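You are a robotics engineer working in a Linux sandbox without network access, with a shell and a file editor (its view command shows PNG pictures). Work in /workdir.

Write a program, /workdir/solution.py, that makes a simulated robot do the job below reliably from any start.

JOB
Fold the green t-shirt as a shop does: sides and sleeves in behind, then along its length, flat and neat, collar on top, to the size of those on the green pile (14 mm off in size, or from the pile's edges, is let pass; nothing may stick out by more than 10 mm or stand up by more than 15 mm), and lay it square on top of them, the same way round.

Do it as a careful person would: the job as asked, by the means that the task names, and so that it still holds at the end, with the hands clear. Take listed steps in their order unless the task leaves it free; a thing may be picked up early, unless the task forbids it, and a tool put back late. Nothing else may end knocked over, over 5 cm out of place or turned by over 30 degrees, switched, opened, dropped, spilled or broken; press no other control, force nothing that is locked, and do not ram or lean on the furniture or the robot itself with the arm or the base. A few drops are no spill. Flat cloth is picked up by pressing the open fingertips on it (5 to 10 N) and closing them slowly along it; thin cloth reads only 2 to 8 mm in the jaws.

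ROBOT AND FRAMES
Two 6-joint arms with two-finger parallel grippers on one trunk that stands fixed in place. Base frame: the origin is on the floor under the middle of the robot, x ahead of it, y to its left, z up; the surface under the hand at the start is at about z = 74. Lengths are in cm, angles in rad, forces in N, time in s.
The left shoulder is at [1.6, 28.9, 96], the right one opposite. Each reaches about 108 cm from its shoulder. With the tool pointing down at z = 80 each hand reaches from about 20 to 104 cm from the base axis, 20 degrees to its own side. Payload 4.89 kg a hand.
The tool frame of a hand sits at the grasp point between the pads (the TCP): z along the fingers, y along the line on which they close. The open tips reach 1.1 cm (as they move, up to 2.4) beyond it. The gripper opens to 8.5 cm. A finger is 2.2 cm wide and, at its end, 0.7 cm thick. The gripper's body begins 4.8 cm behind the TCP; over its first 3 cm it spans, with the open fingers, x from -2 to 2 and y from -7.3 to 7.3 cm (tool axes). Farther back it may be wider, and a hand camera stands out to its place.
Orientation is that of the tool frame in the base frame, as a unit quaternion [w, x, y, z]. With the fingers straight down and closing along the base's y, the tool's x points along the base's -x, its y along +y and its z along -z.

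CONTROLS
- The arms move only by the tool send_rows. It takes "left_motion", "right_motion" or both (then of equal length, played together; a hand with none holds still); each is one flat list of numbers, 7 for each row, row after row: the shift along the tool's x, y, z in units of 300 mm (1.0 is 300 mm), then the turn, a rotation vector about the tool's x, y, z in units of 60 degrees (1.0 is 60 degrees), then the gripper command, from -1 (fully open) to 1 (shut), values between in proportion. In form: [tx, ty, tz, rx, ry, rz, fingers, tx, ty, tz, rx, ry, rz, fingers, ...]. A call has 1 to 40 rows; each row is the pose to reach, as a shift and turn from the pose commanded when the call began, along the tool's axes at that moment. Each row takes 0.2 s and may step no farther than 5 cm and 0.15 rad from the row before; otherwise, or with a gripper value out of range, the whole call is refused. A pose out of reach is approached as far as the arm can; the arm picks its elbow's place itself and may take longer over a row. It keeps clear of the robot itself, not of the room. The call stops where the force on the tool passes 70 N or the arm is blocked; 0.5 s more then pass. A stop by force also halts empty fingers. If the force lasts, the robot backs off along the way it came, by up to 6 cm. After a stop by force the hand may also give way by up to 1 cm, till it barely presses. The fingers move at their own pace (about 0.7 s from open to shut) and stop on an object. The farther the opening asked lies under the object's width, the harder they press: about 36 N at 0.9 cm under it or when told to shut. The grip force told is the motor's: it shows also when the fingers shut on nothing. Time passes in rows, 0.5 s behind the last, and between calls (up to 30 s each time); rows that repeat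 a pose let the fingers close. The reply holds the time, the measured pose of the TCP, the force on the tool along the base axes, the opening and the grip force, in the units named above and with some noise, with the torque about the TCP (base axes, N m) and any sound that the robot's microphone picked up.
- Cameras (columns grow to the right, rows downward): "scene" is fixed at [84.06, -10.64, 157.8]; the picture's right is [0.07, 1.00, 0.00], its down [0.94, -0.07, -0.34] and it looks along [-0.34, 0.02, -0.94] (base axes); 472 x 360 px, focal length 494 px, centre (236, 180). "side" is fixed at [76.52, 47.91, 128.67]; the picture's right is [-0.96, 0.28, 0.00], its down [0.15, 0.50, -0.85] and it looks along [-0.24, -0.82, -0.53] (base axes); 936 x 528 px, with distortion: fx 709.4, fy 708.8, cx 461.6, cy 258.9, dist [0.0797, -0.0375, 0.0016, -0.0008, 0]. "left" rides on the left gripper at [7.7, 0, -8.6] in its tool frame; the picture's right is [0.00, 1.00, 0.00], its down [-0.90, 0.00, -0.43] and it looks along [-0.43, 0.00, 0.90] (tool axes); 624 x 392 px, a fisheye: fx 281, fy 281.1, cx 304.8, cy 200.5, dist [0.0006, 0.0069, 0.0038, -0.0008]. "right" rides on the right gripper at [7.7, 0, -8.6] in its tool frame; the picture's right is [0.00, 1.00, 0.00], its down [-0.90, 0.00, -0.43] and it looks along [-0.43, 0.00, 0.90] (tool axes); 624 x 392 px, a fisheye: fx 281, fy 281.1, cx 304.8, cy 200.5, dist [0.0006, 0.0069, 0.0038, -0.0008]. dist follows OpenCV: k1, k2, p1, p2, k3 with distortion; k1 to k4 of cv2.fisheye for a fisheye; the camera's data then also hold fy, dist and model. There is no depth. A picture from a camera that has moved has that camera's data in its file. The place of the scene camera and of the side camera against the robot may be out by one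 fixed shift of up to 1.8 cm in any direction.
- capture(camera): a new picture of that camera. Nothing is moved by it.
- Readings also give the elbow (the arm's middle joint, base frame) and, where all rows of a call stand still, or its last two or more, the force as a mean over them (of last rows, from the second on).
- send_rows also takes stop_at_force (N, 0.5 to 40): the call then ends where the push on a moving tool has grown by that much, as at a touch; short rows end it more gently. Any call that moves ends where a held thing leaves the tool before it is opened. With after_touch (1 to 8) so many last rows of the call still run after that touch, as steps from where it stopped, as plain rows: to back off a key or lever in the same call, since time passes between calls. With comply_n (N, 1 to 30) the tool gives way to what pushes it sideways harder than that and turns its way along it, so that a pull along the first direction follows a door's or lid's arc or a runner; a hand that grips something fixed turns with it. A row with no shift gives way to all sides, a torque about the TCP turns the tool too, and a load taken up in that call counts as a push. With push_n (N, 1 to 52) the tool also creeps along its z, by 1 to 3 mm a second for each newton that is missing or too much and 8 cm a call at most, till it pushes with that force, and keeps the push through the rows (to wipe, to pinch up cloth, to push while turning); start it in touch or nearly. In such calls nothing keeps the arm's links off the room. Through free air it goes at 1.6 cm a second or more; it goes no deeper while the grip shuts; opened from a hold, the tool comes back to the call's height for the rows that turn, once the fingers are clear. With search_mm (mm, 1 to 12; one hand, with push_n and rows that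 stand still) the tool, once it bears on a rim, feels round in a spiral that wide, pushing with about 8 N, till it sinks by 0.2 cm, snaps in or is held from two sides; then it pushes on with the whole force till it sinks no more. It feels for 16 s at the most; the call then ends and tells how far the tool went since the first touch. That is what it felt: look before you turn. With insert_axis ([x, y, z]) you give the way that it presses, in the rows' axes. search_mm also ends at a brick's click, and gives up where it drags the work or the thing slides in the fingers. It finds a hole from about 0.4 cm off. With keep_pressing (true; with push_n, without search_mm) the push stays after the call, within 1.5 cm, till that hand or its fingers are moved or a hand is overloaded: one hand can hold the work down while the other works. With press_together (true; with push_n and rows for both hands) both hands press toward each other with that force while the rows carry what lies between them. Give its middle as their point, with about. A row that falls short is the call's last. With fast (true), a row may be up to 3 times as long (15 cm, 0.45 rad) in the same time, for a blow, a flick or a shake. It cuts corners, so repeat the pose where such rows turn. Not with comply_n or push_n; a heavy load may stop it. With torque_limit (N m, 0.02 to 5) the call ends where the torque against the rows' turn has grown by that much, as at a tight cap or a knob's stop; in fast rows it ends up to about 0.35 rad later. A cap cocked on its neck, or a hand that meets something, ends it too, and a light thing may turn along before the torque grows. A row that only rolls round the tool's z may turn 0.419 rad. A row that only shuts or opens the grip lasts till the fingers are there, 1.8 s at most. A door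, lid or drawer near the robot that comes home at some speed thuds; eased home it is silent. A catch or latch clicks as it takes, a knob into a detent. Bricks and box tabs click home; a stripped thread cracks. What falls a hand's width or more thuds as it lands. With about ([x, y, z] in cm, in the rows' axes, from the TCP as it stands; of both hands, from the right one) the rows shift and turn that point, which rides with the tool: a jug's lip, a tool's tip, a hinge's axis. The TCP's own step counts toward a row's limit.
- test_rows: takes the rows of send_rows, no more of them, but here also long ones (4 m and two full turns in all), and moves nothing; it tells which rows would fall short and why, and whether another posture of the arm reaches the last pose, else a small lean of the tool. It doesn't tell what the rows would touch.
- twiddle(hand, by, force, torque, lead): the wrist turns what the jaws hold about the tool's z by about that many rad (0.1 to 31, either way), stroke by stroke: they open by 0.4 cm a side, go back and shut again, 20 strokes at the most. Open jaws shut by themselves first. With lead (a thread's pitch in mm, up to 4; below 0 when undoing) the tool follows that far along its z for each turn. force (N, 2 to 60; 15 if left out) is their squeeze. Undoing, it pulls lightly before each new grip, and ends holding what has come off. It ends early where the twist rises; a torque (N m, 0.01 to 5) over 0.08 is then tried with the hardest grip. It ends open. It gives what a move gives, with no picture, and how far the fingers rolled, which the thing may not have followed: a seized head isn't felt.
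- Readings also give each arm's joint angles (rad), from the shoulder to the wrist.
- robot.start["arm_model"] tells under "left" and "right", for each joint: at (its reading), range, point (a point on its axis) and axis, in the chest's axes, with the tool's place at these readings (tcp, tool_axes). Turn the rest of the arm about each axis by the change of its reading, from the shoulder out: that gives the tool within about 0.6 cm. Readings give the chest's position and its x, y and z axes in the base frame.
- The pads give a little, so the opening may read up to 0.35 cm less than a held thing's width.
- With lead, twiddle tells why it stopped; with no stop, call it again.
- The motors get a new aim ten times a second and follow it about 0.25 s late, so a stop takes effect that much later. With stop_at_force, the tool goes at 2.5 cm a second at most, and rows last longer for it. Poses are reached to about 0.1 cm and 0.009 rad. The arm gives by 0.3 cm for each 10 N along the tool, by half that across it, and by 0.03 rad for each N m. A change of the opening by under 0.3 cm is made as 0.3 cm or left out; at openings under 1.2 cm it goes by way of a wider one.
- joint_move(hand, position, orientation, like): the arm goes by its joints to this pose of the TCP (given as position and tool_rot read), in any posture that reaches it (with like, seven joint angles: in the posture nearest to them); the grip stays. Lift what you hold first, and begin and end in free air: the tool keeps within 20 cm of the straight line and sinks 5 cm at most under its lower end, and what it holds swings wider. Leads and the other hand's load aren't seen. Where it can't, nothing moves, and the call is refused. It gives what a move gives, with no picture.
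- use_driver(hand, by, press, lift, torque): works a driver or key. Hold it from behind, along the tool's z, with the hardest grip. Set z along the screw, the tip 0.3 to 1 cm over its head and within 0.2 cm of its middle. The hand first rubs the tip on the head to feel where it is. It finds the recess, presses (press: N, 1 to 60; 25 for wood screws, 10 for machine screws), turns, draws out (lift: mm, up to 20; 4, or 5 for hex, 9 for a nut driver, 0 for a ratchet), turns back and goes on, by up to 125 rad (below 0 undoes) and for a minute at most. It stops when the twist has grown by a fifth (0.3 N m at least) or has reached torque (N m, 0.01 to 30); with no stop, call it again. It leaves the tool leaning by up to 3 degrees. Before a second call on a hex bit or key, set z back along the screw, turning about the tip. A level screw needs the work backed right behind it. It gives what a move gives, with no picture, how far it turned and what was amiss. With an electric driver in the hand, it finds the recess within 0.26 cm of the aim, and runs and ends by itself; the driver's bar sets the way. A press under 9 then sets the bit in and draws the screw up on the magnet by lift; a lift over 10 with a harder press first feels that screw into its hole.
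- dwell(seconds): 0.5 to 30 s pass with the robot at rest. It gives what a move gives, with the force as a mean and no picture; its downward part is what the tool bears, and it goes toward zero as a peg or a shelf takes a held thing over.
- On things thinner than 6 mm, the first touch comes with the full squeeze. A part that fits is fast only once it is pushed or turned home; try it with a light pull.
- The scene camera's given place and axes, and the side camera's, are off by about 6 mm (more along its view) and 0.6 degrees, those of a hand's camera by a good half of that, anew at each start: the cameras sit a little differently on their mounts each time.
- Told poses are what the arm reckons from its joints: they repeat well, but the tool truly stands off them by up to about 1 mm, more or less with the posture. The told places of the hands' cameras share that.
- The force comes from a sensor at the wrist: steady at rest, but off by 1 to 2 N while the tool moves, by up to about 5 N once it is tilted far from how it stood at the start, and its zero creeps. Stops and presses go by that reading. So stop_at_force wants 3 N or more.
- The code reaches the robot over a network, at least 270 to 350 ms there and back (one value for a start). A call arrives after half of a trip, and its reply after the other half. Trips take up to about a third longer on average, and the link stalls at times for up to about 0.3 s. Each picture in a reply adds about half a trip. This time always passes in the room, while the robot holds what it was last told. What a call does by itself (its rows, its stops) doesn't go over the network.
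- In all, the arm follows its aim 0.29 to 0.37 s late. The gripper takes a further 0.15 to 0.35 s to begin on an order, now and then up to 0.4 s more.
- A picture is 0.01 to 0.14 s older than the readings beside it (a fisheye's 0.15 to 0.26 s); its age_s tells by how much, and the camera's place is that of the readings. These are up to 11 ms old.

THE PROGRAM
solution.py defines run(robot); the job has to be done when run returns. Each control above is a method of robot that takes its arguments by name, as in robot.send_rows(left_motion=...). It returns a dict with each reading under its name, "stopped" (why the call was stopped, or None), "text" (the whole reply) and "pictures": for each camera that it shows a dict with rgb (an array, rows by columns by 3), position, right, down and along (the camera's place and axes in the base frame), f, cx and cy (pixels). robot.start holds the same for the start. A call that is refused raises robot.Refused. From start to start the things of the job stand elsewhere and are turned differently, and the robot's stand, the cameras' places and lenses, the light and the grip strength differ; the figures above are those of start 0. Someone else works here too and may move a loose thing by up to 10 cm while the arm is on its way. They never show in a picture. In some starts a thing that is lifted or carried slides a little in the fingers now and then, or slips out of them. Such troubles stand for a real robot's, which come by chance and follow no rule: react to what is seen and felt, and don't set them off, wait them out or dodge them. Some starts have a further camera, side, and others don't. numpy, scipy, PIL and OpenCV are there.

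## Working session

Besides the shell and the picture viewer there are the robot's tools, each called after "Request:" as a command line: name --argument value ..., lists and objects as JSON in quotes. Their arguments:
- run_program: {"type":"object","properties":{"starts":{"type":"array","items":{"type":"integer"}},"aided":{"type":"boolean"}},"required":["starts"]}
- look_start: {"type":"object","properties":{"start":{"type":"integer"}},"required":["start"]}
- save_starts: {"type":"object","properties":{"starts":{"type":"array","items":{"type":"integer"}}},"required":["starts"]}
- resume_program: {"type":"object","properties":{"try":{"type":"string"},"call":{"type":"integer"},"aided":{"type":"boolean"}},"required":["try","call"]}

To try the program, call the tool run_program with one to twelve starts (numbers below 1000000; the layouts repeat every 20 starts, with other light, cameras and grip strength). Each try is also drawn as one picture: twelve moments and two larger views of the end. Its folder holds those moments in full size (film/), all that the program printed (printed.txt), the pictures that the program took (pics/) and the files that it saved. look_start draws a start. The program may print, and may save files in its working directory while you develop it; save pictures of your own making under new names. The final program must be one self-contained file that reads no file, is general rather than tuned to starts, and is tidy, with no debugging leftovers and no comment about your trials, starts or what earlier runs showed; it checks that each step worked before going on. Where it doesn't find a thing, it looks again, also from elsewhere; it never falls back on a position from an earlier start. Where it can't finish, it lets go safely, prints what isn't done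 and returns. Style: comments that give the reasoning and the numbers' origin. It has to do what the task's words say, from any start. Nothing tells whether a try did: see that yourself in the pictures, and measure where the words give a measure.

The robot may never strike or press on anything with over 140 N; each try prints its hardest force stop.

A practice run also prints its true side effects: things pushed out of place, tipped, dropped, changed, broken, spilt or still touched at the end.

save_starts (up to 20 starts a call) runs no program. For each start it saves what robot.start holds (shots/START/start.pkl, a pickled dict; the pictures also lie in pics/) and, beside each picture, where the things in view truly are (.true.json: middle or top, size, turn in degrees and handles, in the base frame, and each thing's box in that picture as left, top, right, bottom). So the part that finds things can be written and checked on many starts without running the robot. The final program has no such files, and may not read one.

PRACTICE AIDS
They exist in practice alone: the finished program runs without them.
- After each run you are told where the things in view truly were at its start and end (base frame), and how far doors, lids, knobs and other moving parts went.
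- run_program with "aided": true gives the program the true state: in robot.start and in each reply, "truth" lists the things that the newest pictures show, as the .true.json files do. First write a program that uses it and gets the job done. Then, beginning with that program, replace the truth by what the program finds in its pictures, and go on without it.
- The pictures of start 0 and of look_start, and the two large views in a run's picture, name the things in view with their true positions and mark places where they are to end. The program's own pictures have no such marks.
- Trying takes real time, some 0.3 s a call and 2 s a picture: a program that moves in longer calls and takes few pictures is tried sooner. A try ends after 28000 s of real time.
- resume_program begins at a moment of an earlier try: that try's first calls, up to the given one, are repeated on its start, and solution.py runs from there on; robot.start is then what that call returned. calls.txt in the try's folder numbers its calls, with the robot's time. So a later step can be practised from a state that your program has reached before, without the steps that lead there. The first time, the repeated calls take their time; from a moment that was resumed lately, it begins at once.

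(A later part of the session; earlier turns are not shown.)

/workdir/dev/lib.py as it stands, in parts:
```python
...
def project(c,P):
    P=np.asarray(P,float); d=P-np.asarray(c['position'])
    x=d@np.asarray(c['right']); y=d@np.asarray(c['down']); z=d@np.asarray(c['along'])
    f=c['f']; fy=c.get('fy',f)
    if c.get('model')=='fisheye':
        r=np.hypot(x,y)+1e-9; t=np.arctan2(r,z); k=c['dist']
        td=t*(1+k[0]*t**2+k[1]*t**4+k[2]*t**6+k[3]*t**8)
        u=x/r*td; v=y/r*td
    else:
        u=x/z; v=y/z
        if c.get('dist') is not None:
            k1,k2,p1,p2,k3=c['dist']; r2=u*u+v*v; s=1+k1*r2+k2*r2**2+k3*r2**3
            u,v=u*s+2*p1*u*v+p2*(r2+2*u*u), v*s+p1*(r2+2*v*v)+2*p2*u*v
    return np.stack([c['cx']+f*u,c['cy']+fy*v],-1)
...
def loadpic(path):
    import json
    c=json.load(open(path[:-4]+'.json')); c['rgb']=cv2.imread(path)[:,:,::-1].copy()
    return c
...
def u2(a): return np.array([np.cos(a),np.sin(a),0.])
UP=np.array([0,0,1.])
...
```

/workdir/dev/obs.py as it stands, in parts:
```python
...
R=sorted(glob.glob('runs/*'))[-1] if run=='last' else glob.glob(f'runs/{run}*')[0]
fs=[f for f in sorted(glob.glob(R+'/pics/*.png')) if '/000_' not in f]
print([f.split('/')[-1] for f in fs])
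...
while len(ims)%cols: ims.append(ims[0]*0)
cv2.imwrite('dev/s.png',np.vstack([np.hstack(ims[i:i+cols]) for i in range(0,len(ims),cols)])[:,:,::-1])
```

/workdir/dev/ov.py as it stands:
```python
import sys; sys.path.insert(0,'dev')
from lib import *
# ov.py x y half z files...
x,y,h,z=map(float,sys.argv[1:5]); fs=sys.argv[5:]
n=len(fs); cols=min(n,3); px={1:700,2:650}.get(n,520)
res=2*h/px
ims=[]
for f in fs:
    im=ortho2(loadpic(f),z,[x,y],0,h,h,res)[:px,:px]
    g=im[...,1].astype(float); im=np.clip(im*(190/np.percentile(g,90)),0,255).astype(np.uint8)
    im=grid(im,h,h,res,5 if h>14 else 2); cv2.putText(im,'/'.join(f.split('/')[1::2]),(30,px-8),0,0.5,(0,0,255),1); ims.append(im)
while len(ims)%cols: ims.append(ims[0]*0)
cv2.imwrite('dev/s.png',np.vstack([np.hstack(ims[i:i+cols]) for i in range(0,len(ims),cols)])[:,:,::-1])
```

```bash
cd /workdir; cat > dev/zs.py <<'E'
import sys,glob; sys.path.insert(0,'dev')
from lib import *
# zs.py cols size half regex x,y,z [x,y,z ...] : upright virtual views of the last run's pictures that match (points are used in turn, the last one repeats)
import re,os
cols=int(sys.argv[1]); S=int(sys.argv[2]); half=float(sys.argv[3])
R=sorted(glob.glob('runs/'+os.environ.get('R','')+'*'))[-1]
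fs=[f for f in sorted(glob.glob(R+'/pics/*.png')) if re.search(sys.argv[4],os.path.basename(f))]
pts=sys.argv[5:]; ims=[]
for i,f in enumerate(fs):
    P=np.array(list(map(float,pts[min(i,len(pts)-1)].split(','))))
    c=loadpic(f); d=P-np.array(c['position']); d/=np.linalg.norm(d)
    up=UP if abs(d[2])<0.93 else u2(0)
    r_=np.cross(d,up); r_/=np.linalg.norm(r_); dn=np.cross(d,r_)
    g=np.linspace(-half,half,S); V,U=np.meshgrid(g,g,indexing='ij')
    uv=project(c,P+U[...,None]*r_+V[...,None]*dn).astype(np.float32)
    im=cv2.remap(c['rgb'],uv[...,0],uv[...,1],cv2.INTER_CUBIC)
    im=(255*(im/255)**0.6).astype(np.uint8); cv2.putText(im,f.split('/')[-1],(4,14),0,0.45,(255,255,0)); ims.append(im)
while len(ims)%cols: ims.append(ims[0]*0)
cv2.imwrite('dev/s.png',np.vstack([np.hstack(ims[i:i+cols]) for i in range(0,len(ims),cols)])[:,:,::-1])
E
ls runs/016*/pics/*.png | xargs -n1 basename | tr '\n' ' '; python3 dev/zs.py 4 340 15 'side|12._right' 62,0,76 64,-12,78 66,-21,78 68,-30,79 68,-34,79
```

```text
098_right.png 103_side.png 104_right.png 106_side.png 107_right.png 109_side.png 110_right.png 113_side.png 114_right.png 116_side.png 117_right.png 121_side.png 123_right.png 
```

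View /workdir/dev/s.png

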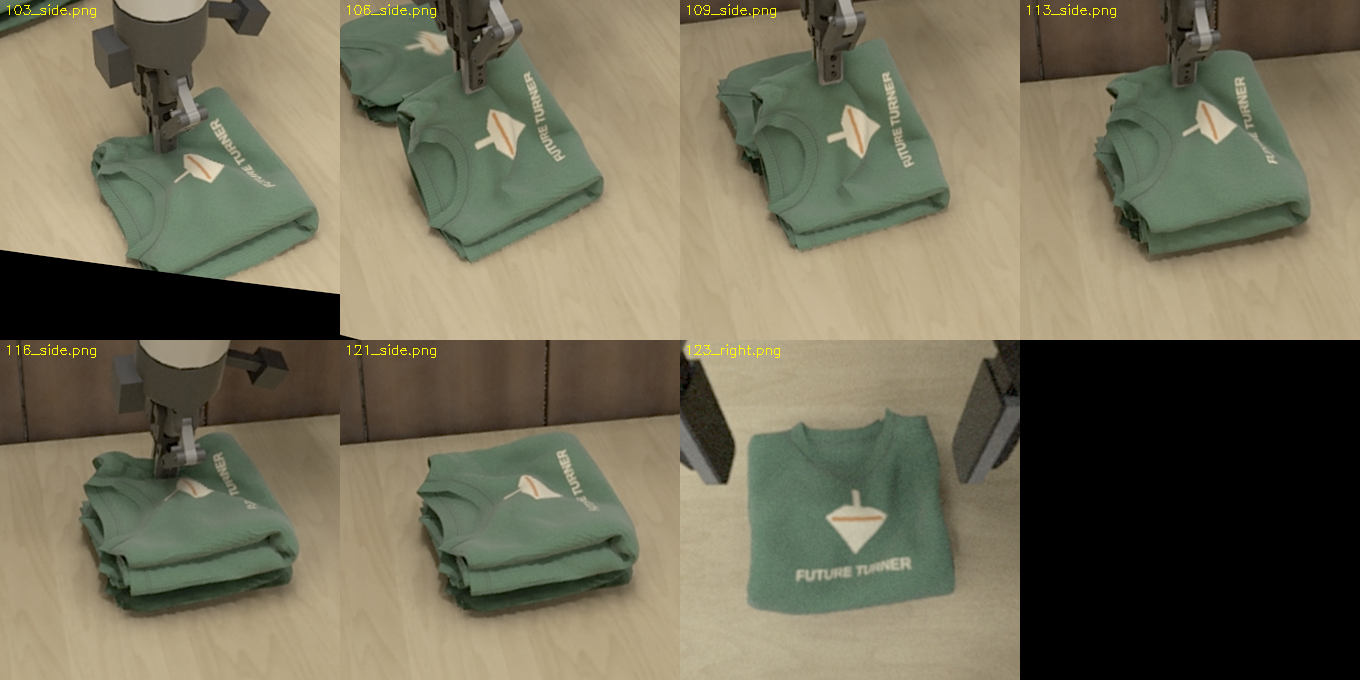

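```bash
cd /workdir
ls runs/003*/pics/*.png runs/004*/pics/*.png | xargs -n1 basename | tr '\n' ' '; python3 dev/ov.py 53 3 25 74.3 $(ls runs/003*/pics/*right.png | tail -1) $(ls runs/004*/pics/*right.png | tail -1); cp dev/s.png dev/s1.png; R=003 python3 dev/zs.py 4 325 24 '0[1-9]._side|0[1-9]._scene' 58,-2,90 58,-2,90 76,3,90 76,3,90 65,3,80 65,3,80 55,3,76; python3 -c "
import cv2,numpy as np
a=cv2.imread('dev/s1.png');b=cv2.imread('dev/s.png');cv2.imwrite('dev/s.png',np.vstack([a,b]))"
```

```text
000_left.png 000_right.png 000_scene.png 000_side.png 004_right.png 006_right.png 007_left.png 010_scene.png 011_side.png 012_right.png 015_scene.png 016_side.png 018_scene.png 019_side.png 021_scene.png 022_side.png 027_right.png 029_right.png 036_left.png 037_right.png 040_side.png 043_side.png 044_left.png 048_side.png 050_right.png 057_right.png 058_left.png 060_side.png 063_side.png 064_right.png 068_side.png 070_right.png 
```

View /workdir/dev/s.png

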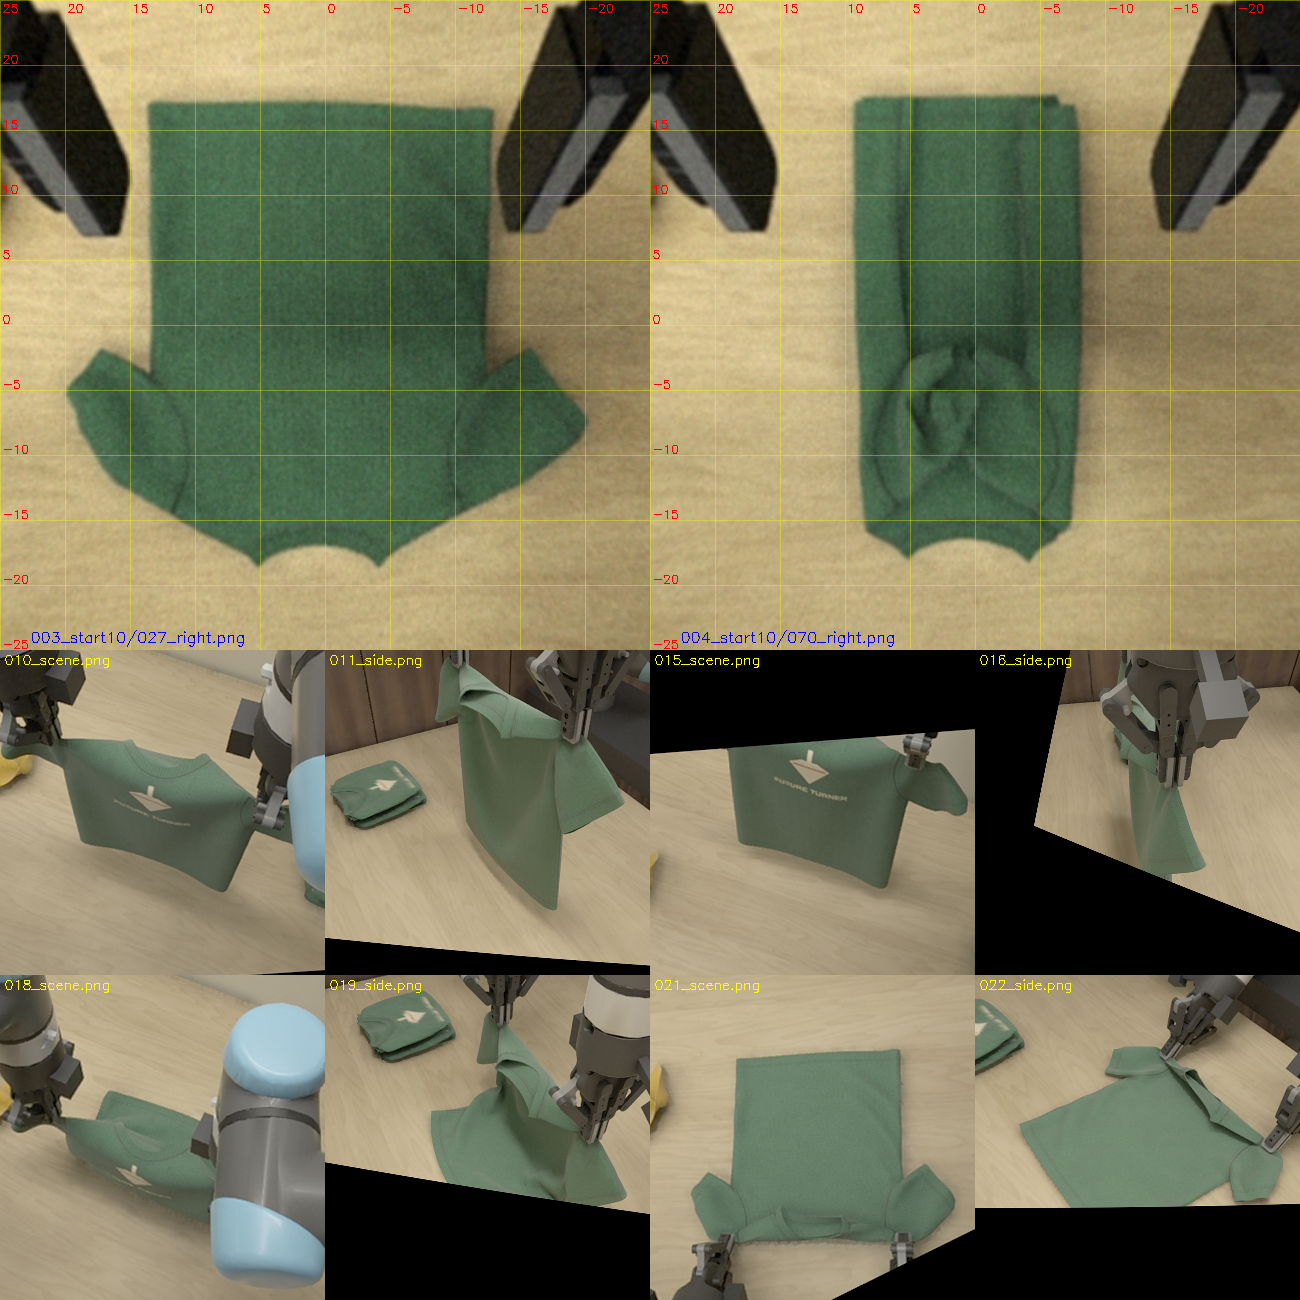

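```bash
cd /workdir; cat > core.py <<'E'
import cv2
import numpy as np
from scipy import ndimage
from scipy.optimize import least_squares
from scipy.spatial import cKDTree
from scipy.spatial.transform import Rotation

HANDS = ("left", "right")
SIDE = {"left": 1, "right": -1}
UP = np.array([0.0, 0.0, 1.0])
DOWN = np.diag([-1.0, 1.0, -1.0])
TIP = 2.38
OPEN = 8.5
TABLE = 74.05
CAMERA = np.array([7.7, 0.0, -8.6])

HALF = [(0, 13.5), (20.6, 13.5), (19.2, 17.3), (26.3, 21.6), (31.9, 11.7), (34.4, 5.9), (35.7, 4.65), (34.7, 2.6)]
OUTLINE = np.array(HALF + [(34.35, 0)] + [(s, -t) for s, t in HALF[::-1]], float)
VERBOSE = True


def log(*a):
    if VERBOSE:
        print(*[np.round(x, 2).tolist() if isinstance(x, (float, np.ndarray)) else x for x in a], flush=True)


def unit(angle):
    return np.array([np.cos(angle), np.sin(angle), 0.0])


def wrap(angle):
    return (angle + np.pi) % (2 * np.pi) - np.pi


def turn(axis, angle):
    return Rotation.from_rotvec(np.asarray(axis) / np.linalg.norm(axis) * angle).as_matrix()


def tool(yaw, lean_to=None, degrees=0.0):
    rot = turn(UP, yaw) @ DOWN
    return turn(np.cross(UP, lean_to), np.radians(degrees)) @ rot if degrees else rot


class Frame:
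    def __init__(self, x, y, yaw):
        self.origin, self.yaw = np.array([x, y, TABLE]), yaw
        self.along, self.across = unit(yaw), unit(yaw + np.pi / 2)

    def __call__(self, s, t, z=0.0):
        return self.origin + s * self.along + t * self.across + z * UP

    def local(self, points):
        return (np.asarray(points)[..., :2] - self.origin[:2]) @ np.array([self.along[:2], self.across[:2]]).T

    def world(self, st):
        return self.origin[:2] + np.asarray(st) @ np.array([self.along[:2], self.across[:2]])

    def __repr__(self):
        return f"Frame({self.origin[0]:.2f},{self.origin[1]:.2f},{np.degrees(self.yaw):.1f}deg)"


class Arms:
    def __init__(self, robot):
        self.robot, self.reply = robot, robot.start
        self.tip, self.rot = {}, {}
        self.jaw = {h: robot.start[h + "_width"] if robot.start[h + "_finger_force"] < 2 else 0.0 for h in HANDS}
        self.sync(HANDS)

    def measured(self, hand):
        w, x, y, z = self.reply[hand + "_tool_rot"]
        rot = Rotation.from_quat([x, y, z, w]).as_matrix()
        return np.array(self.reply[hand + "_position"]) + TIP * rot[:, 2], rot

    def sync(self, hands):
        for h in hands:
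            self.tip[h], self.rot[h] = self.measured(h)

    def rows(self, hand, path):
        rot0 = self.rot[hand]
        tcp0 = self.tip[hand] - TIP * rot0[:, 2]
        rows = []
        for tip, rot, jaw in path:
            rows += list(rot0.T @ (tip - TIP * rot[:, 2] - tcp0) / 30)
            rows += list(Rotation.from_matrix(rot0.T @ rot).as_rotvec() / (np.pi / 3))
            rows.append(np.clip(1 - 2 * jaw / OPEN, -1, 1))
        return [float(v) for v in rows]

    def interpolate(self, ways, step):
        now = {h: (self.tip[h], self.rot[h], self.jaw[h]) for h in HANDS if h in ways[0]}
        paths = {h: [] for h in now}
        for way in ways:
            spin = {h: Rotation.from_matrix(now[h][1].T @ way[h][1]).as_rotvec() for h in now}
            n = way.get("rows", 1)
            for h in now:
                angle = np.linalg.norm(spin[h])
                n = max(n, np.linalg.norm(way[h][0] - now[h][0]) / way.get("step", step), angle / 0.14)
            n = int(np.ceil(n - 1e-6))
            for h, (tip, rot, jaw) in now.items():
                for f in np.arange(1, n + 1) / n:
                    paths[h].append((tip + f * (way[h][0] - tip), rot @ Rotation.from_rotvec(f * spin[h]).as_matrix(),
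                                     jaw + f * (way[h][2] - jaw)))
                now[h] = paths[h][-1]
        return paths

    def move(self, *ways, step=4.5, resync=False, **options):
        paths = self.interpolate(ways, step)
        for i in range(0, len(next(iter(paths.values()))), 40):
            self.reply = self.robot.send_rows(**{h + "_motion": self.rows(h, p[i:i + 40]) for h, p in paths.items()}, **options)
            for h, p in paths.items():
                self.tip[h], self.rot[h], self.jaw[h] = p[i:i + 40][-1]
            r = self.reply
            log(f"[{r['time_s']:.0f}]", *[f"{h[0]} tip{np.round(self.measured(h)[0], 1).tolist()} err{np.linalg.norm(self.measured(h)[0]-self.tip[h]):.1f} F{r[h + '_wrist_force']} w{r[h + '_width']}" for h in paths], r["stopped"] or "")
            if self.reply["stopped"] or resync:
                self.sync(paths)
            if self.reply["stopped"]:
                break
        return self.reply["stopped"]

    def picture(self, camera):
        self.reply = self.robot.capture(camera=camera)
        pic = dict(self.reply["pictures"][camera])
        if camera in HANDS:
            pic["jaw"] = self.reply[camera + "_width"]
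        return pic

    def view_pose(self, target, height, lean=0.0, yaw=0.0):
        rot = tool(yaw, unit(yaw), lean)
        eye = np.array([target[0], target[1], TABLE + height]) - unit(yaw) * height * np.tan(np.radians(10 - lean))
        return eye - rot @ CAMERA + TIP * rot[:, 2], rot, OPEN

    def rest_pose(self, hand):
        return np.array([48.0, 32.0 * SIDE[hand], TABLE + 28]), DOWN, OPEN


def project(pic, points):
    ray = points - np.asarray(pic["position"])
    x, y, z = (ray @ np.asarray(pic[k]) for k in ("right", "down", "along"))
    r = np.hypot(x, y) + 1e-9
    angle = np.arctan2(r, z)
    bent = angle * np.polyval(list(pic["dist"])[::-1] + [1], angle ** 2)
    u, v = pic["cx"] + pic["f"] * bent * x / r, pic["cy"] + pic["fy"] * bent * y / r
    rows, cols = pic["rgb"].shape[:2]
    seen = (angle < 1.02) & (u > 1) & (u < cols - 2) & (v > 1) & (v < rows - 2)
    tx, tz = -0.90 * y - 0.43 * z, -0.43 * y + 0.90 * z
    jaw = pic.get("jaw", OPEN)
    for face in (1.6, 0.0, -1.6):
        k = (face - CAMERA[0]) / np.minimum(tx, -1e-6)
        back = (1.1 if jaw > 8 else TIP) + 0.5 - (CAMERA[2] + k * tz)
        out = np.abs(k * x) - jaw / 2
        seen &= ~((back > 0) & ((out > -0.6) | (back > 4.5)) & (out < 1.8 + 0.7 * back))
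    return u.astype(np.float32), v.astype(np.float32), seen


class TopView:
    def __init__(self, pics, frame, half, z=0.3, cell=0.1):
        self.frame, self.cell, self.half = frame, cell, np.array(half, float)
        s, t = (np.arange(h, -h - cell / 2, -cell) for h in half)
        self.st = np.stack(np.meshgrid(s, t, indexing="ij"), -1)
        points = np.concatenate([frame.world(self.st), np.full(self.st.shape[:2] + (1,), TABLE + z)], -1)
        self.rgb = np.zeros(points.shape, np.float32)
        best = np.full(points.shape[:2], np.inf)
        for pic in pics:
            u, v, seen = project(pic, points)
            far = np.linalg.norm(points - np.asarray(pic["position"]), axis=-1)
            use = seen & (far < best)
            self.rgb[use] = cv2.remap(cv2.GaussianBlur(pic["rgb"].astype(np.float32), (0, 0), 0.7), u, v, cv2.INTER_LINEAR)[use]
            best[use] = far[use]
        self.seen = np.isfinite(best)
E
cat > solution.py <<'E'
import sys
sys.path.insert(0,'/workdir')
from core import *
def run(robot):
    a=Arms(robot)
    a.move({'left':a.rest_pose('left'),'right':a.view_pose((42,-12),45)}); a.picture('right')
    a.move({'right':a.view_pose((72,-12),45)}); a.picture('right')
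    a.move({'right':a.view_pose((58,-32),33,10)}); a.picture('right')
E
```

```text
(no output)
```

Request:
run_program --starts '[0,3,6,7,12,13,14,16,19,2,8,17]'

```text
start 0: the program crashed; ended at 3 s after 2 calls; force stops 0; side effects: none; picture: runs/017_start0/film.png
truly, at the start (base frame, cm): green t-shirt middle [75.6, -7.5, 74.2], its own corners (two of the hem, then the upper outer ends) [[56.2, 4.4, 74.2], [58.6, -22.4, 74.4], [86.1, -27.5, 74.3], [82.5, 14.1, 74.3]], the middle of its top edge [91.6, -6.1, 74.2], 100% lying open; folded green t-shirt middle [72.5, -46.5, 77.0], turned -114.0 degrees; folded green t-shirt middle [72.2, -46.4, 75.0], turned -117.0 degrees; duster middle [71.2, 28.1, 75.8], its own corners [[68.7, 39.2, 74.5], [70.5, 29.6, 74.1], [80.1, 19.6, 74.8], [65.1, 30.9, 74.3]], 25% lying open
truly, at the end (base frame, cm): green t-shirt middle [75.6, -7.5, 74.2], its own corners (two of the hem, then the upper outer ends) [[56.2, 4.4, 74.2], [58.6, -22.4, 74.4], [86.1, -27.5, 74.3], [82.5, 14.1, 74.3]], the middle of its top edge [91.6, -6.1, 74.2], 100% lying open; duster middle [71.2, 28.1, 75.8], its own corners [[68.7, 39.2, 74.5], [70.5, 29.6, 74.1], [80.1, 19.6, 74.8], [65.1, 30.9, 74.3]], 25% lying open
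[2] l tip[48.0, 32.0, 102.1] err0.1 F[0.0, -0.2, 0.4] w8.51 r tip[41.7, -11.9, 108.1] err0.1 F[-0.2, -0.7, -0.3] w8.51 
Traceback (most recent call last):
  File "solution.py", line 6, in run
    a.move({'left':a.rest_pose('left'),'right':a.view_pose((42,-12),45)}); a.picture('right')
                                                                           ~~~~~~~~~^^^^^^^^^
  File "/workdir/core.py", line 123, in picture
    pic["jaw"] = self.reply[camera + "_width"]
                 ~~~~~~~~~~^^^^^^^^^^^^^^^^^^^
KeyError: 'right_width'

start 3: the program crashed; ended at 2 s after 2 calls; force stops 0; side effects: none; picture: runs/017_start3/film.png
truly, at the start (base frame, cm): green t-shirt middle [67.7, 3.4, 74.2], its own corners (two of the hem, then the upper outer ends) [[49.3, 16.6, 74.2], [49.6, -10.3, 74.4], [76.7, -17.4, 74.3], [76.2, 24.4, 74.3]], the middle of its top edge [83.7, 3.6, 74.2], 100% lying open; folded green t-shirt middle [45.8, -27.3, 77.0], turned -73.0 degrees; folded green t-shirt middle [45.4, -26.5, 75.0], turned -75.0 degrees; duster middle [61.2, 38.0, 75.8], its own corners [[58.7, 49.2, 74.5], [60.5, 39.5, 74.1], [70.2, 29.5, 74.8], [55.1, 40.9, 74.3]], 25% lying open
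truly, at the end (base frame, cm): green t-shirt middle [67.7, 3.4, 74.2], its own corners (two of the hem, then the upper outer ends) [[49.3, 16.6, 74.2], [49.6, -10.3, 74.4], [76.7, -17.4, 74.3], [76.2, 24.4, 74.3]], the middle of its top edge [83.7, 3.6, 74.2], 100% lying open; duster middle [61.2, 38.0, 75.8], its own corners [[58.7, 49.2, 74.5], [60.5, 39.5, 74.1], [70.2, 29.5, 74.8], [55.1, 40.9, 74.3]], 25% lying open; folded green t-shirt middle [45.8, -27.3, 77.0], turned -73.0 degrees; folded green t-shirt middle [45.4, -26.5, 75.0], turned -75.0 degrees
[2] l tip[48.0, 32.0, 102.0] err0.0 F[0.2, -0.2, -0.3] w8.53 r tip[41.7, -12.0, 108.1] err0.1 F[0.0, -0.3, -0.4] w8.53 
Traceback (most recent call last):
  File "solution.py", line 6, in run
    a.move({'left':a.rest_pose('left'),'right':a.view_pose((42,-12),45)}); a.picture('right')
                                                                           ~~~~~~~~~^^^^^^^^^
  File "/workdir/core.py", line 123, in picture
    pic["jaw"] = self.reply[camera + "_width"]
                 ~~~~~~~~~~^^^^^^^^^^^^^^^^^^^
KeyError: 'right_width'

start 6: the program crashed; ended at 3 s after 2 calls; force stops 0; side effects: none; picture: runs/017_start6/film.png
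truly, at the start (base frame, cm): green t-shirt middle [66.8, -2.0, 74.2], its own corners (two of the hem, then the upper outer ends) [[49.2, 12.2, 74.2], [48.0, -14.7, 74.4], [74.6, -23.3, 74.3], [76.4, 18.5, 74.3]], the middle of its top edge [82.8, -2.8, 74.2], 100% lying open; folded green t-shirt middle [50.6, -34.6, 77.0], turned -58.0 degrees; folded green t-shirt middle [50.1, -34.4, 75.0], turned -61.0 degrees; duster middle [61.2, 38.0, 75.8], its own corners [[58.7, 49.2, 74.5], [60.5, 39.5, 74.1], [70.2, 29.5, 74.8], [55.1, 40.9, 74.3]], 25% lying open
truly, at the end (base frame, cm): green t-shirt middle [66.8, -2.0, 74.2], its own corners (two of the hem, then the upper outer ends) [[49.2, 12.2, 74.2], [48.0, -14.7, 74.4], [74.6, -23.3, 74.3], [76.4, 18.5, 74.3]], the middle of its top edge [82.8, -2.8, 74.2], 100% lying open; duster middle [61.2, 38.0, 75.8], its own corners [[58.7, 49.2, 74.5], [60.5, 39.5, 74.1], [70.2, 29.5, 74.8], [55.1, 40.9, 74.3]], 25% lying open; folded green t-shirt middle [50.6, -34.6, 77.0], turned -58.0 degrees; folded green t-shirt middle [50.1, -34.4, 75.0], turned -61.0 degrees
[2] l tip[48.0, 32.0, 102.0] err0.0 F[0.0, -0.3, 0.3] w8.51 r tip[41.7, -12.0, 108.0] err0.1 F[0.4, -0.7, -0.2] w8.51 
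Traceback (most recent call last):
  File "solution.py", line 6, in run
    a.move({'left':a.rest_pose('left'),'right':a.view_pose((42,-12),45)}); a.picture('right')
                                                                           ~~~~~~~~~^^^^^^^^^
  File "/workdir/core.py", line 123, in picture
    pic["jaw"] = self.reply[camera + "_width"]
                 ~~~~~~~~~~^^^^^^^^^^^^^^^^^^^
KeyError: 'right_width'

start 7: the program crashed; ended at 3 s after 2 calls; force stops 0; side effects: none; picture: runs/017_start7/film.png
truly, at the start (base frame, cm): green t-shirt middle [69.1, 1.4, 74.2], its own corners (two of the hem, then the upper outer ends) [[52.8, 17.2, 74.2], [49.3, -9.5, 74.4], [75.0, -20.4, 74.3], [80.5, 21.0, 74.3]], the middle of its top edge [85.0, -0.7, 74.2], 100% lying open; folded green t-shirt middle [64.3, -40.4, 77.0], turned -63.0 degrees; folded green t-shirt middle [63.7, -39.8, 75.0], turned -66.0 degrees; duster middle [61.2, 38.0, 75.8], its own corners [[58.7, 49.2, 74.5], [60.5, 39.5, 74.1], [70.2, 29.5, 74.8], [55.1, 40.9, 74.3]], 25% lying open
truly, at the end (base frame, cm): green t-shirt middle [69.1, 1.4, 74.2], its own corners (two of the hem, then the upper outer ends) [[52.8, 17.2, 74.2], [49.3, -9.5, 74.4], [75.0, -20.4, 74.3], [80.5, 21.0, 74.3]], the middle of its top edge [85.0, -0.7, 74.2], 100% lying open; duster middle [61.2, 38.0, 75.8], its own corners [[58.7, 49.2, 74.5], [60.5, 39.5, 74.1], [70.2, 29.5, 74.8], [55.1, 40.9, 74.3]], 25% lying open
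[2] l tip[48.0, 32.0, 102.0] err0.0 F[-0.1, 0.0, 0.3] w8.53 r tip[41.7, -12.0, 108.0] err0.1 F[0.3, -0.6, -0.3] w8.53 
Traceback (most recent call last):
  File "solution.py", line 6, in run
    a.move({'left':a.rest_pose('left'),'right':a.view_pose((42,-12),45)}); a.picture('right')
                                                                           ~~~~~~~~~^^^^^^^^^
  File "/workdir/core.py", line 123, in picture
    pic["jaw"] = self.reply[camera + "_width"]
                 ~~~~~~~~~~^^^^^^^^^^^^^^^^^^^
KeyError: 'right_width'

start 12: the program crashed; ended at 3 s after 2 calls; force stops 0; side effects: none; picture: runs/017_start12/film.png
truly, at the start (base frame, cm): green t-shirt middle [63.3, -2.5, 74.2], its own corners (two of the hem, then the upper outer ends) [[45.4, 11.4, 74.2], [44.8, -15.6, 74.4], [71.5, -23.6, 74.3], [72.5, 18.2, 74.3]], the middle of its top edge [79.3, -2.9, 74.2], 100% lying open; folded green t-shirt middle [55.4, -39.1, 77.0], turned -112.0 degrees; folded green t-shirt middle [55.1, -39.1, 75.0], turned -115.0 degrees; duster middle [61.2, 38.0, 75.8], its own corners [[58.7, 49.2, 74.5], [60.5, 39.5, 74.1], [70.2, 29.5, 74.8], [55.1, 40.9, 74.3]], 25% lying open
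truly, at the end (base frame, cm): green t-shirt middle [63.3, -2.5, 74.2], its own corners (two of the hem, then the upper outer ends) [[45.4, 11.4, 74.2], [44.8, -15.6, 74.4], [71.5, -23.6, 74.3], [72.5, 18.2, 74.3]], the middle of its top edge [79.3, -2.9, 74.2], 100% lying open; duster middle [61.2, 38.0, 75.8], its own corners [[58.7, 49.2, 74.5], [60.5, 39.5, 74.1], [70.2, 29.5, 74.8], [55.1, 40.9, 74.3]], 25% lying open
[2] l tip[47.9, 32.0, 102.1] err0.1 F[0.2, 0.0, 0.1] w8.52 r tip[41.7, -12.0, 108.1] err0.1 F[0.4, -0.2, 0.2] w8.52 
Traceback (most recent call last):
  File "solution.py", line 6, in run
    a.move({'left':a.rest_pose('left'),'right':a.view_pose((42,-12),45)}); a.picture('right')
                                                                           ~~~~~~~~~^^^^^^^^^
  File "/workdir/core.py", line 123, in picture
    pic["jaw"] = self.reply[camera + "_width"]
                 ~~~~~~~~~~^^^^^^^^^^^^^^^^^^^
KeyError: 'right_width'

start 13: the program crashed; ended at 3 s after 2 calls; force stops 0; side effects: none; picture: runs/017_start13/film.png
truly, at the start (base frame, cm): green t-shirt middle [72.9, -3.8, 74.2], its own corners (two of the hem, then the upper outer ends) [[53.3, 7.7, 74.2], [56.2, -19.1, 74.4], [83.8, -23.6, 74.3], [79.3, 18.0, 74.3]], the middle of its top edge [88.9, -2.1, 74.2], 100% lying open; folded green t-shirt middle [53.1, -33.1, 77.0], turned -86.0 degrees; duster middle [66.2, 33.1, 75.8], its own corners [[63.7, 44.2, 74.5], [65.5, 34.6, 74.1], [75.1, 24.6, 74.8], [60.1, 35.9, 74.3]], 25% lying open; folded green t-shirt middle [52.9, -32.7, 75.0], turned -89.0 degrees
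truly, at the end (base frame, cm): green t-shirt middle [72.9, -3.8, 74.2], its own corners (two of the hem, then the upper outer ends) [[53.3, 7.7, 74.2], [56.2, -19.1, 74.4], [83.8, -23.6, 74.3], [79.3, 18.0, 74.3]], the middle of its top edge [88.9, -2.1, 74.2], 100% lying open; duster middle [66.2, 33.1, 75.8], its own corners [[63.7, 44.2, 74.5], [65.5, 34.6, 74.1], [75.1, 24.6, 74.8], [60.1, 35.9, 74.3]], 25% lying open; folded green t-shirt middle [53.1, -33.1, 77.0], turned -86.0 degrees; folded green t-shirt middle [52.9, -32.7, 75.0], turned -89.0 degrees
[2] l tip[48.1, 32.0, 102.0] err0.1 F[0.0, -0.3, 0.4] w8.53 r tip[41.7, -11.9, 108.1] err0.1 F[0.4, 0.0, -0.3] w8.53 
Traceback (most recent call last):
  File "solution.py", line 6, in run
    a.move({'left':a.rest_pose('left'),'right':a.view_pose((42,-12),45)}); a.picture('right')
                                                                           ~~~~~~~~~^^^^^^^^^
  File "/workdir/core.py", line 123, in picture
    pic["jaw"] = self.reply[camera + "_width"]
                 ~~~~~~~~~~^^^^^^^^^^^^^^^^^^^
KeyError: 'right_width'

start 14: the program crashed; ended at 4 s after 2 calls; force stops 0; side effects: none; picture: runs/017_start14/film.png
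truly, at the start (base frame, cm): green t-shirt middle [68.0, 3.3, 74.2], its own corners (two of the hem, then the upper outer ends) [[49.3, 16.2, 74.2], [50.2, -10.7, 74.4], [77.4, -17.3, 74.3], [76.1, 24.4, 74.3]], the middle of its top edge [84.0, 3.8, 74.2], 100% lying open; folded green t-shirt middle [71.2, -33.3, 77.0], turned -111.0 degrees; duster middle [61.2, 38.0, 75.8], its own corners [[58.7, 49.2, 74.5], [60.5, 39.5, 74.1], [70.2, 29.5, 74.8], [55.1, 40.9, 74.3]], 25% lying open; folded green t-shirt middle [70.9, -33.3, 75.0], turned -114.0 degrees
truly, at the end (base frame, cm): green t-shirt middle [68.0, 3.3, 74.2], its own corners (two of the hem, then the upper outer ends) [[49.3, 16.2, 74.2], [50.2, -10.7, 74.4], [77.4, -17.3, 74.3], [76.1, 24.4, 74.3]], the middle of its top edge [84.0, 3.8, 74.2], 100% lying open; duster middle [61.2, 38.0, 75.8], its own corners [[58.7, 49.2, 74.5], [60.5, 39.5, 74.1], [70.2, 29.5, 74.8], [55.1, 40.9, 74.3]], 25% lying open
[3] l tip[48.0, 32.0, 102.0] err0.0 F[0.1, -0.7, 0.8] w8.52 r tip[41.8, -12.1, 108.1] err0.1 F[0.5, -0.4, -0.8] w8.52 
Traceback (most recent call last):
  File "solution.py", line 6, in run
    a.move({'left':a.rest_pose('left'),'right':a.view_pose((42,-12),45)}); a.picture('right')
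                                                                           ~~~~~~~~~^^^^^^^^^
  File "/workdir/core.py", line 123, in picture
    pic["jaw"] = self.reply[camera + "_width"]
                 ~~~~~~~~~~^^^^^^^^^^^^^^^^^^^
KeyError: 'right_width'

start 16: the program crashed; ended at 3 s after 2 calls; force stops 0; side effects: none; picture: runs/017_start16/film.png
truly, at the start (base frame, cm): green t-shirt middle [66.2, -11.4, 74.2], its own corners (two of the hem, then the upper outer ends) [[48.2, 2.4, 74.2], [47.7, -24.5, 74.4], [74.5, -32.5, 74.3], [75.3, 9.3, 74.3]], the middle of its top edge [82.2, -11.7, 74.2], 100% lying open; folded green t-shirt middle [46.9, -41.6, 77.0], turned -72.0 degrees; folded green t-shirt middle [46.5, -40.9, 75.0], turned -75.0 degrees; duster middle [61.2, 28.1, 75.8], its own corners [[58.7, 39.2, 74.5], [60.5, 29.6, 74.1], [70.1, 19.6, 74.8], [55.1, 30.9, 74.3]], 25% lying open
truly, at the end (base frame, cm): green t-shirt middle [66.2, -11.4, 74.2], its own corners (two of the hem, then the upper outer ends) [[48.2, 2.4, 74.2], [47.7, -24.5, 74.4], [74.5, -32.5, 74.3], [75.3, 9.3, 74.3]], the middle of its top edge [82.2, -11.7, 74.2], 100% lying open; duster middle [61.2, 28.1, 75.8], its own corners [[58.7, 39.2, 74.5], [60.5, 29.6, 74.1], [70.1, 19.6, 74.8], [55.1, 30.9, 74.3]], 25% lying open
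[2] l tip[48.0, 32.0, 102.0] err0.0 F[0.2, -0.3, 0.0] w8.53 r tip[41.7, -12.0, 108.1] err0.1 F[0.2, 0.0, -0.2] w8.53 
Traceback (most recent call last):
  File "solution.py", line 6, in run
    a.move({'left':a.rest_pose('left'),'right':a.view_pose((42,-12),45)}); a.picture('right')
                                                                           ~~~~~~~~~^^^^^^^^^
  File "/workdir/core.py", line 123, in picture
    pic["jaw"] = self.reply[camera + "_width"]
                 ~~~~~~~~~~^^^^^^^^^^^^^^^^^^^
KeyError: 'right_width'

start 19: the program crashed; ended at 4 s after 2 calls; force stops 0; side effects: none; picture: runs/017_start19/film.png
truly, at the start (base frame, cm): green t-shirt middle [60.4, -5.7, 74.2], its own corners (two of the hem, then the upper outer ends) [[41.7, 7.2, 74.2], [42.6, -19.7, 74.4], [69.8, -26.3, 74.3], [68.5, 15.5, 74.3]], the middle of its top edge [76.4, -5.2, 74.2], 100% lying open; duster middle [61.2, 33.1, 75.8], its own corners [[58.7, 44.2, 74.5], [60.5, 34.6, 74.1], [70.1, 24.6, 74.8], [55.1, 35.9, 74.3]], 25% lying open; folded green t-shirt middle [45.5, -32.8, 77.0], turned -91.0 degrees; folded green t-shirt middle [45.1, -32.7, 75.0], turned -94.0 degrees
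truly, at the end (base frame, cm): green t-shirt middle [60.4, -5.7, 74.2], its own corners (two of the hem, then the upper outer ends) [[41.7, 7.2, 74.2], [42.6, -19.7, 74.4], [69.8, -26.3, 74.3], [68.5, 15.5, 74.3]], the middle of its top edge [76.4, -5.2, 74.2], 100% lying open; duster middle [61.2, 33.1, 75.8], its own corners [[58.7, 44.2, 74.5], [60.5, 34.6, 74.1], [70.1, 24.6, 74.8], [55.1, 35.9, 74.3]], 25% lying open; folded green t-shirt middle [45.5, -32.8, 77.0], turned -91.0 degrees; folded green t-shirt middle [45.1, -32.7, 75.0], turned -94.0 degrees
[4] l tip[48.0, 32.0, 102.0] err0.0 F[0.6, -0.7, 0.2] w8.53 r tip[41.8, -12.1, 108.1] err0.1 F[-0.1, -0.6, -0.4] w8.53 
Traceback (most recent call last):
  File "solution.py", line 6, in run
    a.move({'left':a.rest_pose('left'),'right':a.view_pose((42,-12),45)}); a.picture('right')
                                                                           ~~~~~~~~~^^^^^^^^^
  File "/workdir/core.py", line 123, in picture
    pic["jaw"] = self.reply[camera + "_width"]
                 ~~~~~~~~~~^^^^^^^^^^^^^^^^^^^
KeyError: 'right_width'

start 2: the program crashed; ended at 3 s after 2 calls; force stops 0; side effects: none; picture: runs/017_start2/film.png
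truly, at the start (base frame, cm): green t-shirt middle [67.5, 0.4, 74.2], its own corners (two of the hem, then the upper outer ends) [[47.9, 11.9, 74.2], [50.8, -14.9, 74.4], [78.4, -19.4, 74.3], [74.0, 22.1, 74.3]], the middle of its top edge [83.5, 2.1, 74.2], 100% lying open; folded green t-shirt middle [48.6, -36.2, 77.0], turned -61.0 degrees; folded green t-shirt middle [48.1, -35.8, 75.0], turned -64.0 degrees; duster middle [61.2, 38.0, 75.8], its own corners [[58.7, 49.2, 74.5], [60.5, 39.5, 74.1], [70.2, 29.5, 74.8], [55.1, 40.9, 74.3]], 25% lying open
truly, at the end (base frame, cm): green t-shirt middle [67.5, 0.4, 74.2], its own corners (two of the hem, then the upper outer ends) [[47.9, 11.9, 74.2], [50.8, -14.9, 74.4], [78.4, -19.4, 74.3], [74.0, 22.1, 74.3]], the middle of its top edge [83.5, 2.1, 74.2], 100% lying open; duster middle [61.2, 38.0, 75.8], its own corners [[58.7, 49.2, 74.5], [60.5, 39.5, 74.1], [70.2, 29.5, 74.8], [55.1, 40.9, 74.3]], 25% lying open; folded green t-shirt middle [48.6, -36.2, 77.0], turned -61.0 degrees; folded green t-shirt middle [48.1, -35.8, 75.0], turned -64.0 degrees
[2] l tip[48.0, 32.0, 102.1] err0.0 F[0.2, 0.5, -0.3] w8.53 r tip[41.8, -12.0, 108.1] err0.1 F[0.1, 0.5, -0.6] w8.53 
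Traceback (most recent call last):
  File "solution.py", line 6, in run
    a.move({'left':a.rest_pose('left'),'right':a.view_pose((42,-12),45)}); a.picture('right')
                                                                           ~~~~~~~~~^^^^^^^^^
  File "/workdir/core.py", line 123, in picture
    pic["jaw"] = self.reply[camera + "_width"]
                 ~~~~~~~~~~^^^^^^^^^^^^^^^^^^^
KeyError: 'right_width'

start 8: the program crashed; ended at 3 s after 2 calls; force stops 0; side effects: none; picture: runs/017_start8/film.png
truly, at the start (base frame, cm): green t-shirt middle [65.2, 2.0, 74.2], its own corners (two of the hem, then the upper outer ends) [[47.4, 16.1, 74.2], [46.5, -10.8, 74.4], [73.2, -19.2, 74.3], [74.7, 22.5, 74.3]], the middle of its top edge [81.2, 1.4, 74.2], 100% lying open; folded green t-shirt middle [70.0, -33.9, 77.0], turned -58.0 degrees; folded green t-shirt middle [69.4, -33.8, 75.0], turned -61.0 degrees; duster middle [61.2, 38.0, 75.8], its own corners [[58.7, 49.2, 74.5], [60.5, 39.5, 74.1], [70.2, 29.5, 74.8], [55.1, 40.9, 74.3]], 25% lying open
truly, at the end (base frame, cm): green t-shirt middle [65.2, 2.0, 74.2], its own corners (two of the hem, then the upper outer ends) [[47.4, 16.1, 74.2], [46.5, -10.8, 74.4], [73.2, -19.2, 74.3], [74.7, 22.5, 74.3]], the middle of its top edge [81.2, 1.4, 74.2], 100% lying open; duster middle [61.2, 38.0, 75.8], its own corners [[58.7, 49.2, 74.5], [60.5, 39.5, 74.1], [70.2, 29.5, 74.8], [55.1, 40.9, 74.3]], 25% lying open
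[2] l tip[48.0, 32.0, 102.0] err0.0 F[-0.2, -0.9, -0.6] w8.52 r tip[41.7, -12.0, 108.1] err0.1 F[0.4, -0.1, -0.3] w8.52 
Traceback (most recent call last):
  File "solution.py", line 6, in run
    a.move({'left':a.rest_pose('left'),'right':a.view_pose((42,-12),45)}); a.picture('right')
                                                                           ~~~~~~~~~^^^^^^^^^
  File "/workdir/core.py", line 123, in picture
    pic["jaw"] = self.reply[camera + "_width"]
                 ~~~~~~~~~~^^^^^^^^^^^^^^^^^^^
KeyError: 'right_width'

start 17: the program crashed; ended at 3 s after 2 calls; force stops 0; side effects: none; picture: runs/017_start17/film.png
truly, at the start (base frame, cm): green t-shirt middle [63.4, -4.8, 74.2], its own corners (two of the hem, then the upper outer ends) [[44.6, 7.9, 74.2], [45.7, -19.0, 74.4], [73.0, -25.3, 74.3], [71.3, 16.4, 74.3]], the middle of its top edge [79.4, -4.1, 74.2], 100% lying open; duster middle [66.2, 33.0, 75.8], its own corners [[63.7, 44.2, 74.5], [65.5, 34.5, 74.1], [75.1, 24.5, 74.8], [60.1, 35.9, 74.3]], 25% lying open; folded green t-shirt middle [54.5, -29.8, 77.0], turned -60.0 degrees; folded green t-shirt middle [54.0, -29.5, 75.0], turned -63.0 degrees
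truly, at the end (base frame, cm): green t-shirt middle [63.4, -4.8, 74.2], its own corners (two of the hem, then the upper outer ends) [[44.6, 7.9, 74.2], [45.7, -19.0, 74.4], [73.0, -25.3, 74.3], [71.3, 16.4, 74.3]], the middle of its top edge [79.4, -4.1, 74.2], 100% lying open; duster middle [66.2, 33.0, 75.8], its own corners [[63.7, 44.2, 74.5], [65.5, 34.5, 74.1], [75.1, 24.5, 74.8], [60.1, 35.9, 74.3]], 25% lying open; folded green t-shirt middle [54.5, -29.8, 77.0], turned -60.0 degrees; folded green t-shirt middle [54.0, -29.5, 75.0], turned -63.0 degrees
[3] l tip[47.9, 32.0, 102.0] err0.1 F[0.0, 0.0, -0.1] w8.53 r tip[41.7, -11.9, 108.1] err0.1 F[0.2, -0.4, -0.4] w8.53 
Traceback (most recent call last):
  File "solution.py", line 6, in run
    a.move({'left':a.rest_pose('left'),'right':a.view_pose((42,-12),45)}); a.picture('right')
                                                                           ~~~~~~~~~^^^^^^^^^
  File "/workdir/core.py", line 123, in picture
    pic["jaw"] = self.reply[camera + "_width"]
                 ~~~~~~~~~~^^^^^^^^^^^^^^^^^^^
KeyError: 'right_width'
```

```bash
cd /workdir; ls runs | tail -12; cat runs/*_start0/pics/00[1-9]_right.json | head -c 900
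```

```text
017_start0
017_start12
017_start13
017_start14
017_start16
017_start17
017_start19
017_start2
017_start3
017_start6
017_start7
017_start8
{"position": [34.06, -11.98, 119.1], "right": [0.0009, 1.0, 0.0003], "down": [0.9027, -0.001, 0.4303], "along": [0.4303, -0.0002, -0.9027], "f": 281.0, "cx": 304.8, "cy": 200.5, "fy": 281.1, "dist": [0.0006, 0.0069, 0.0038, -0.0008], "model": "fisheye", "age_s": 0.181}
```

```bash
cd /workdir; rm -rf runs/017_*; python3 - <<'E'
s=open('core.py').read()
s=s.replace('''        self.reply = self.robot.capture(camera=camera)
        pic = dict(self.reply["pictures"][camera])
''','''        self.shot = self.robot.capture(camera=camera)
        pic = dict(self.shot["pictures"][camera])
''')
open('core.py','w').write(s)
E
```

```text
(no output)
```

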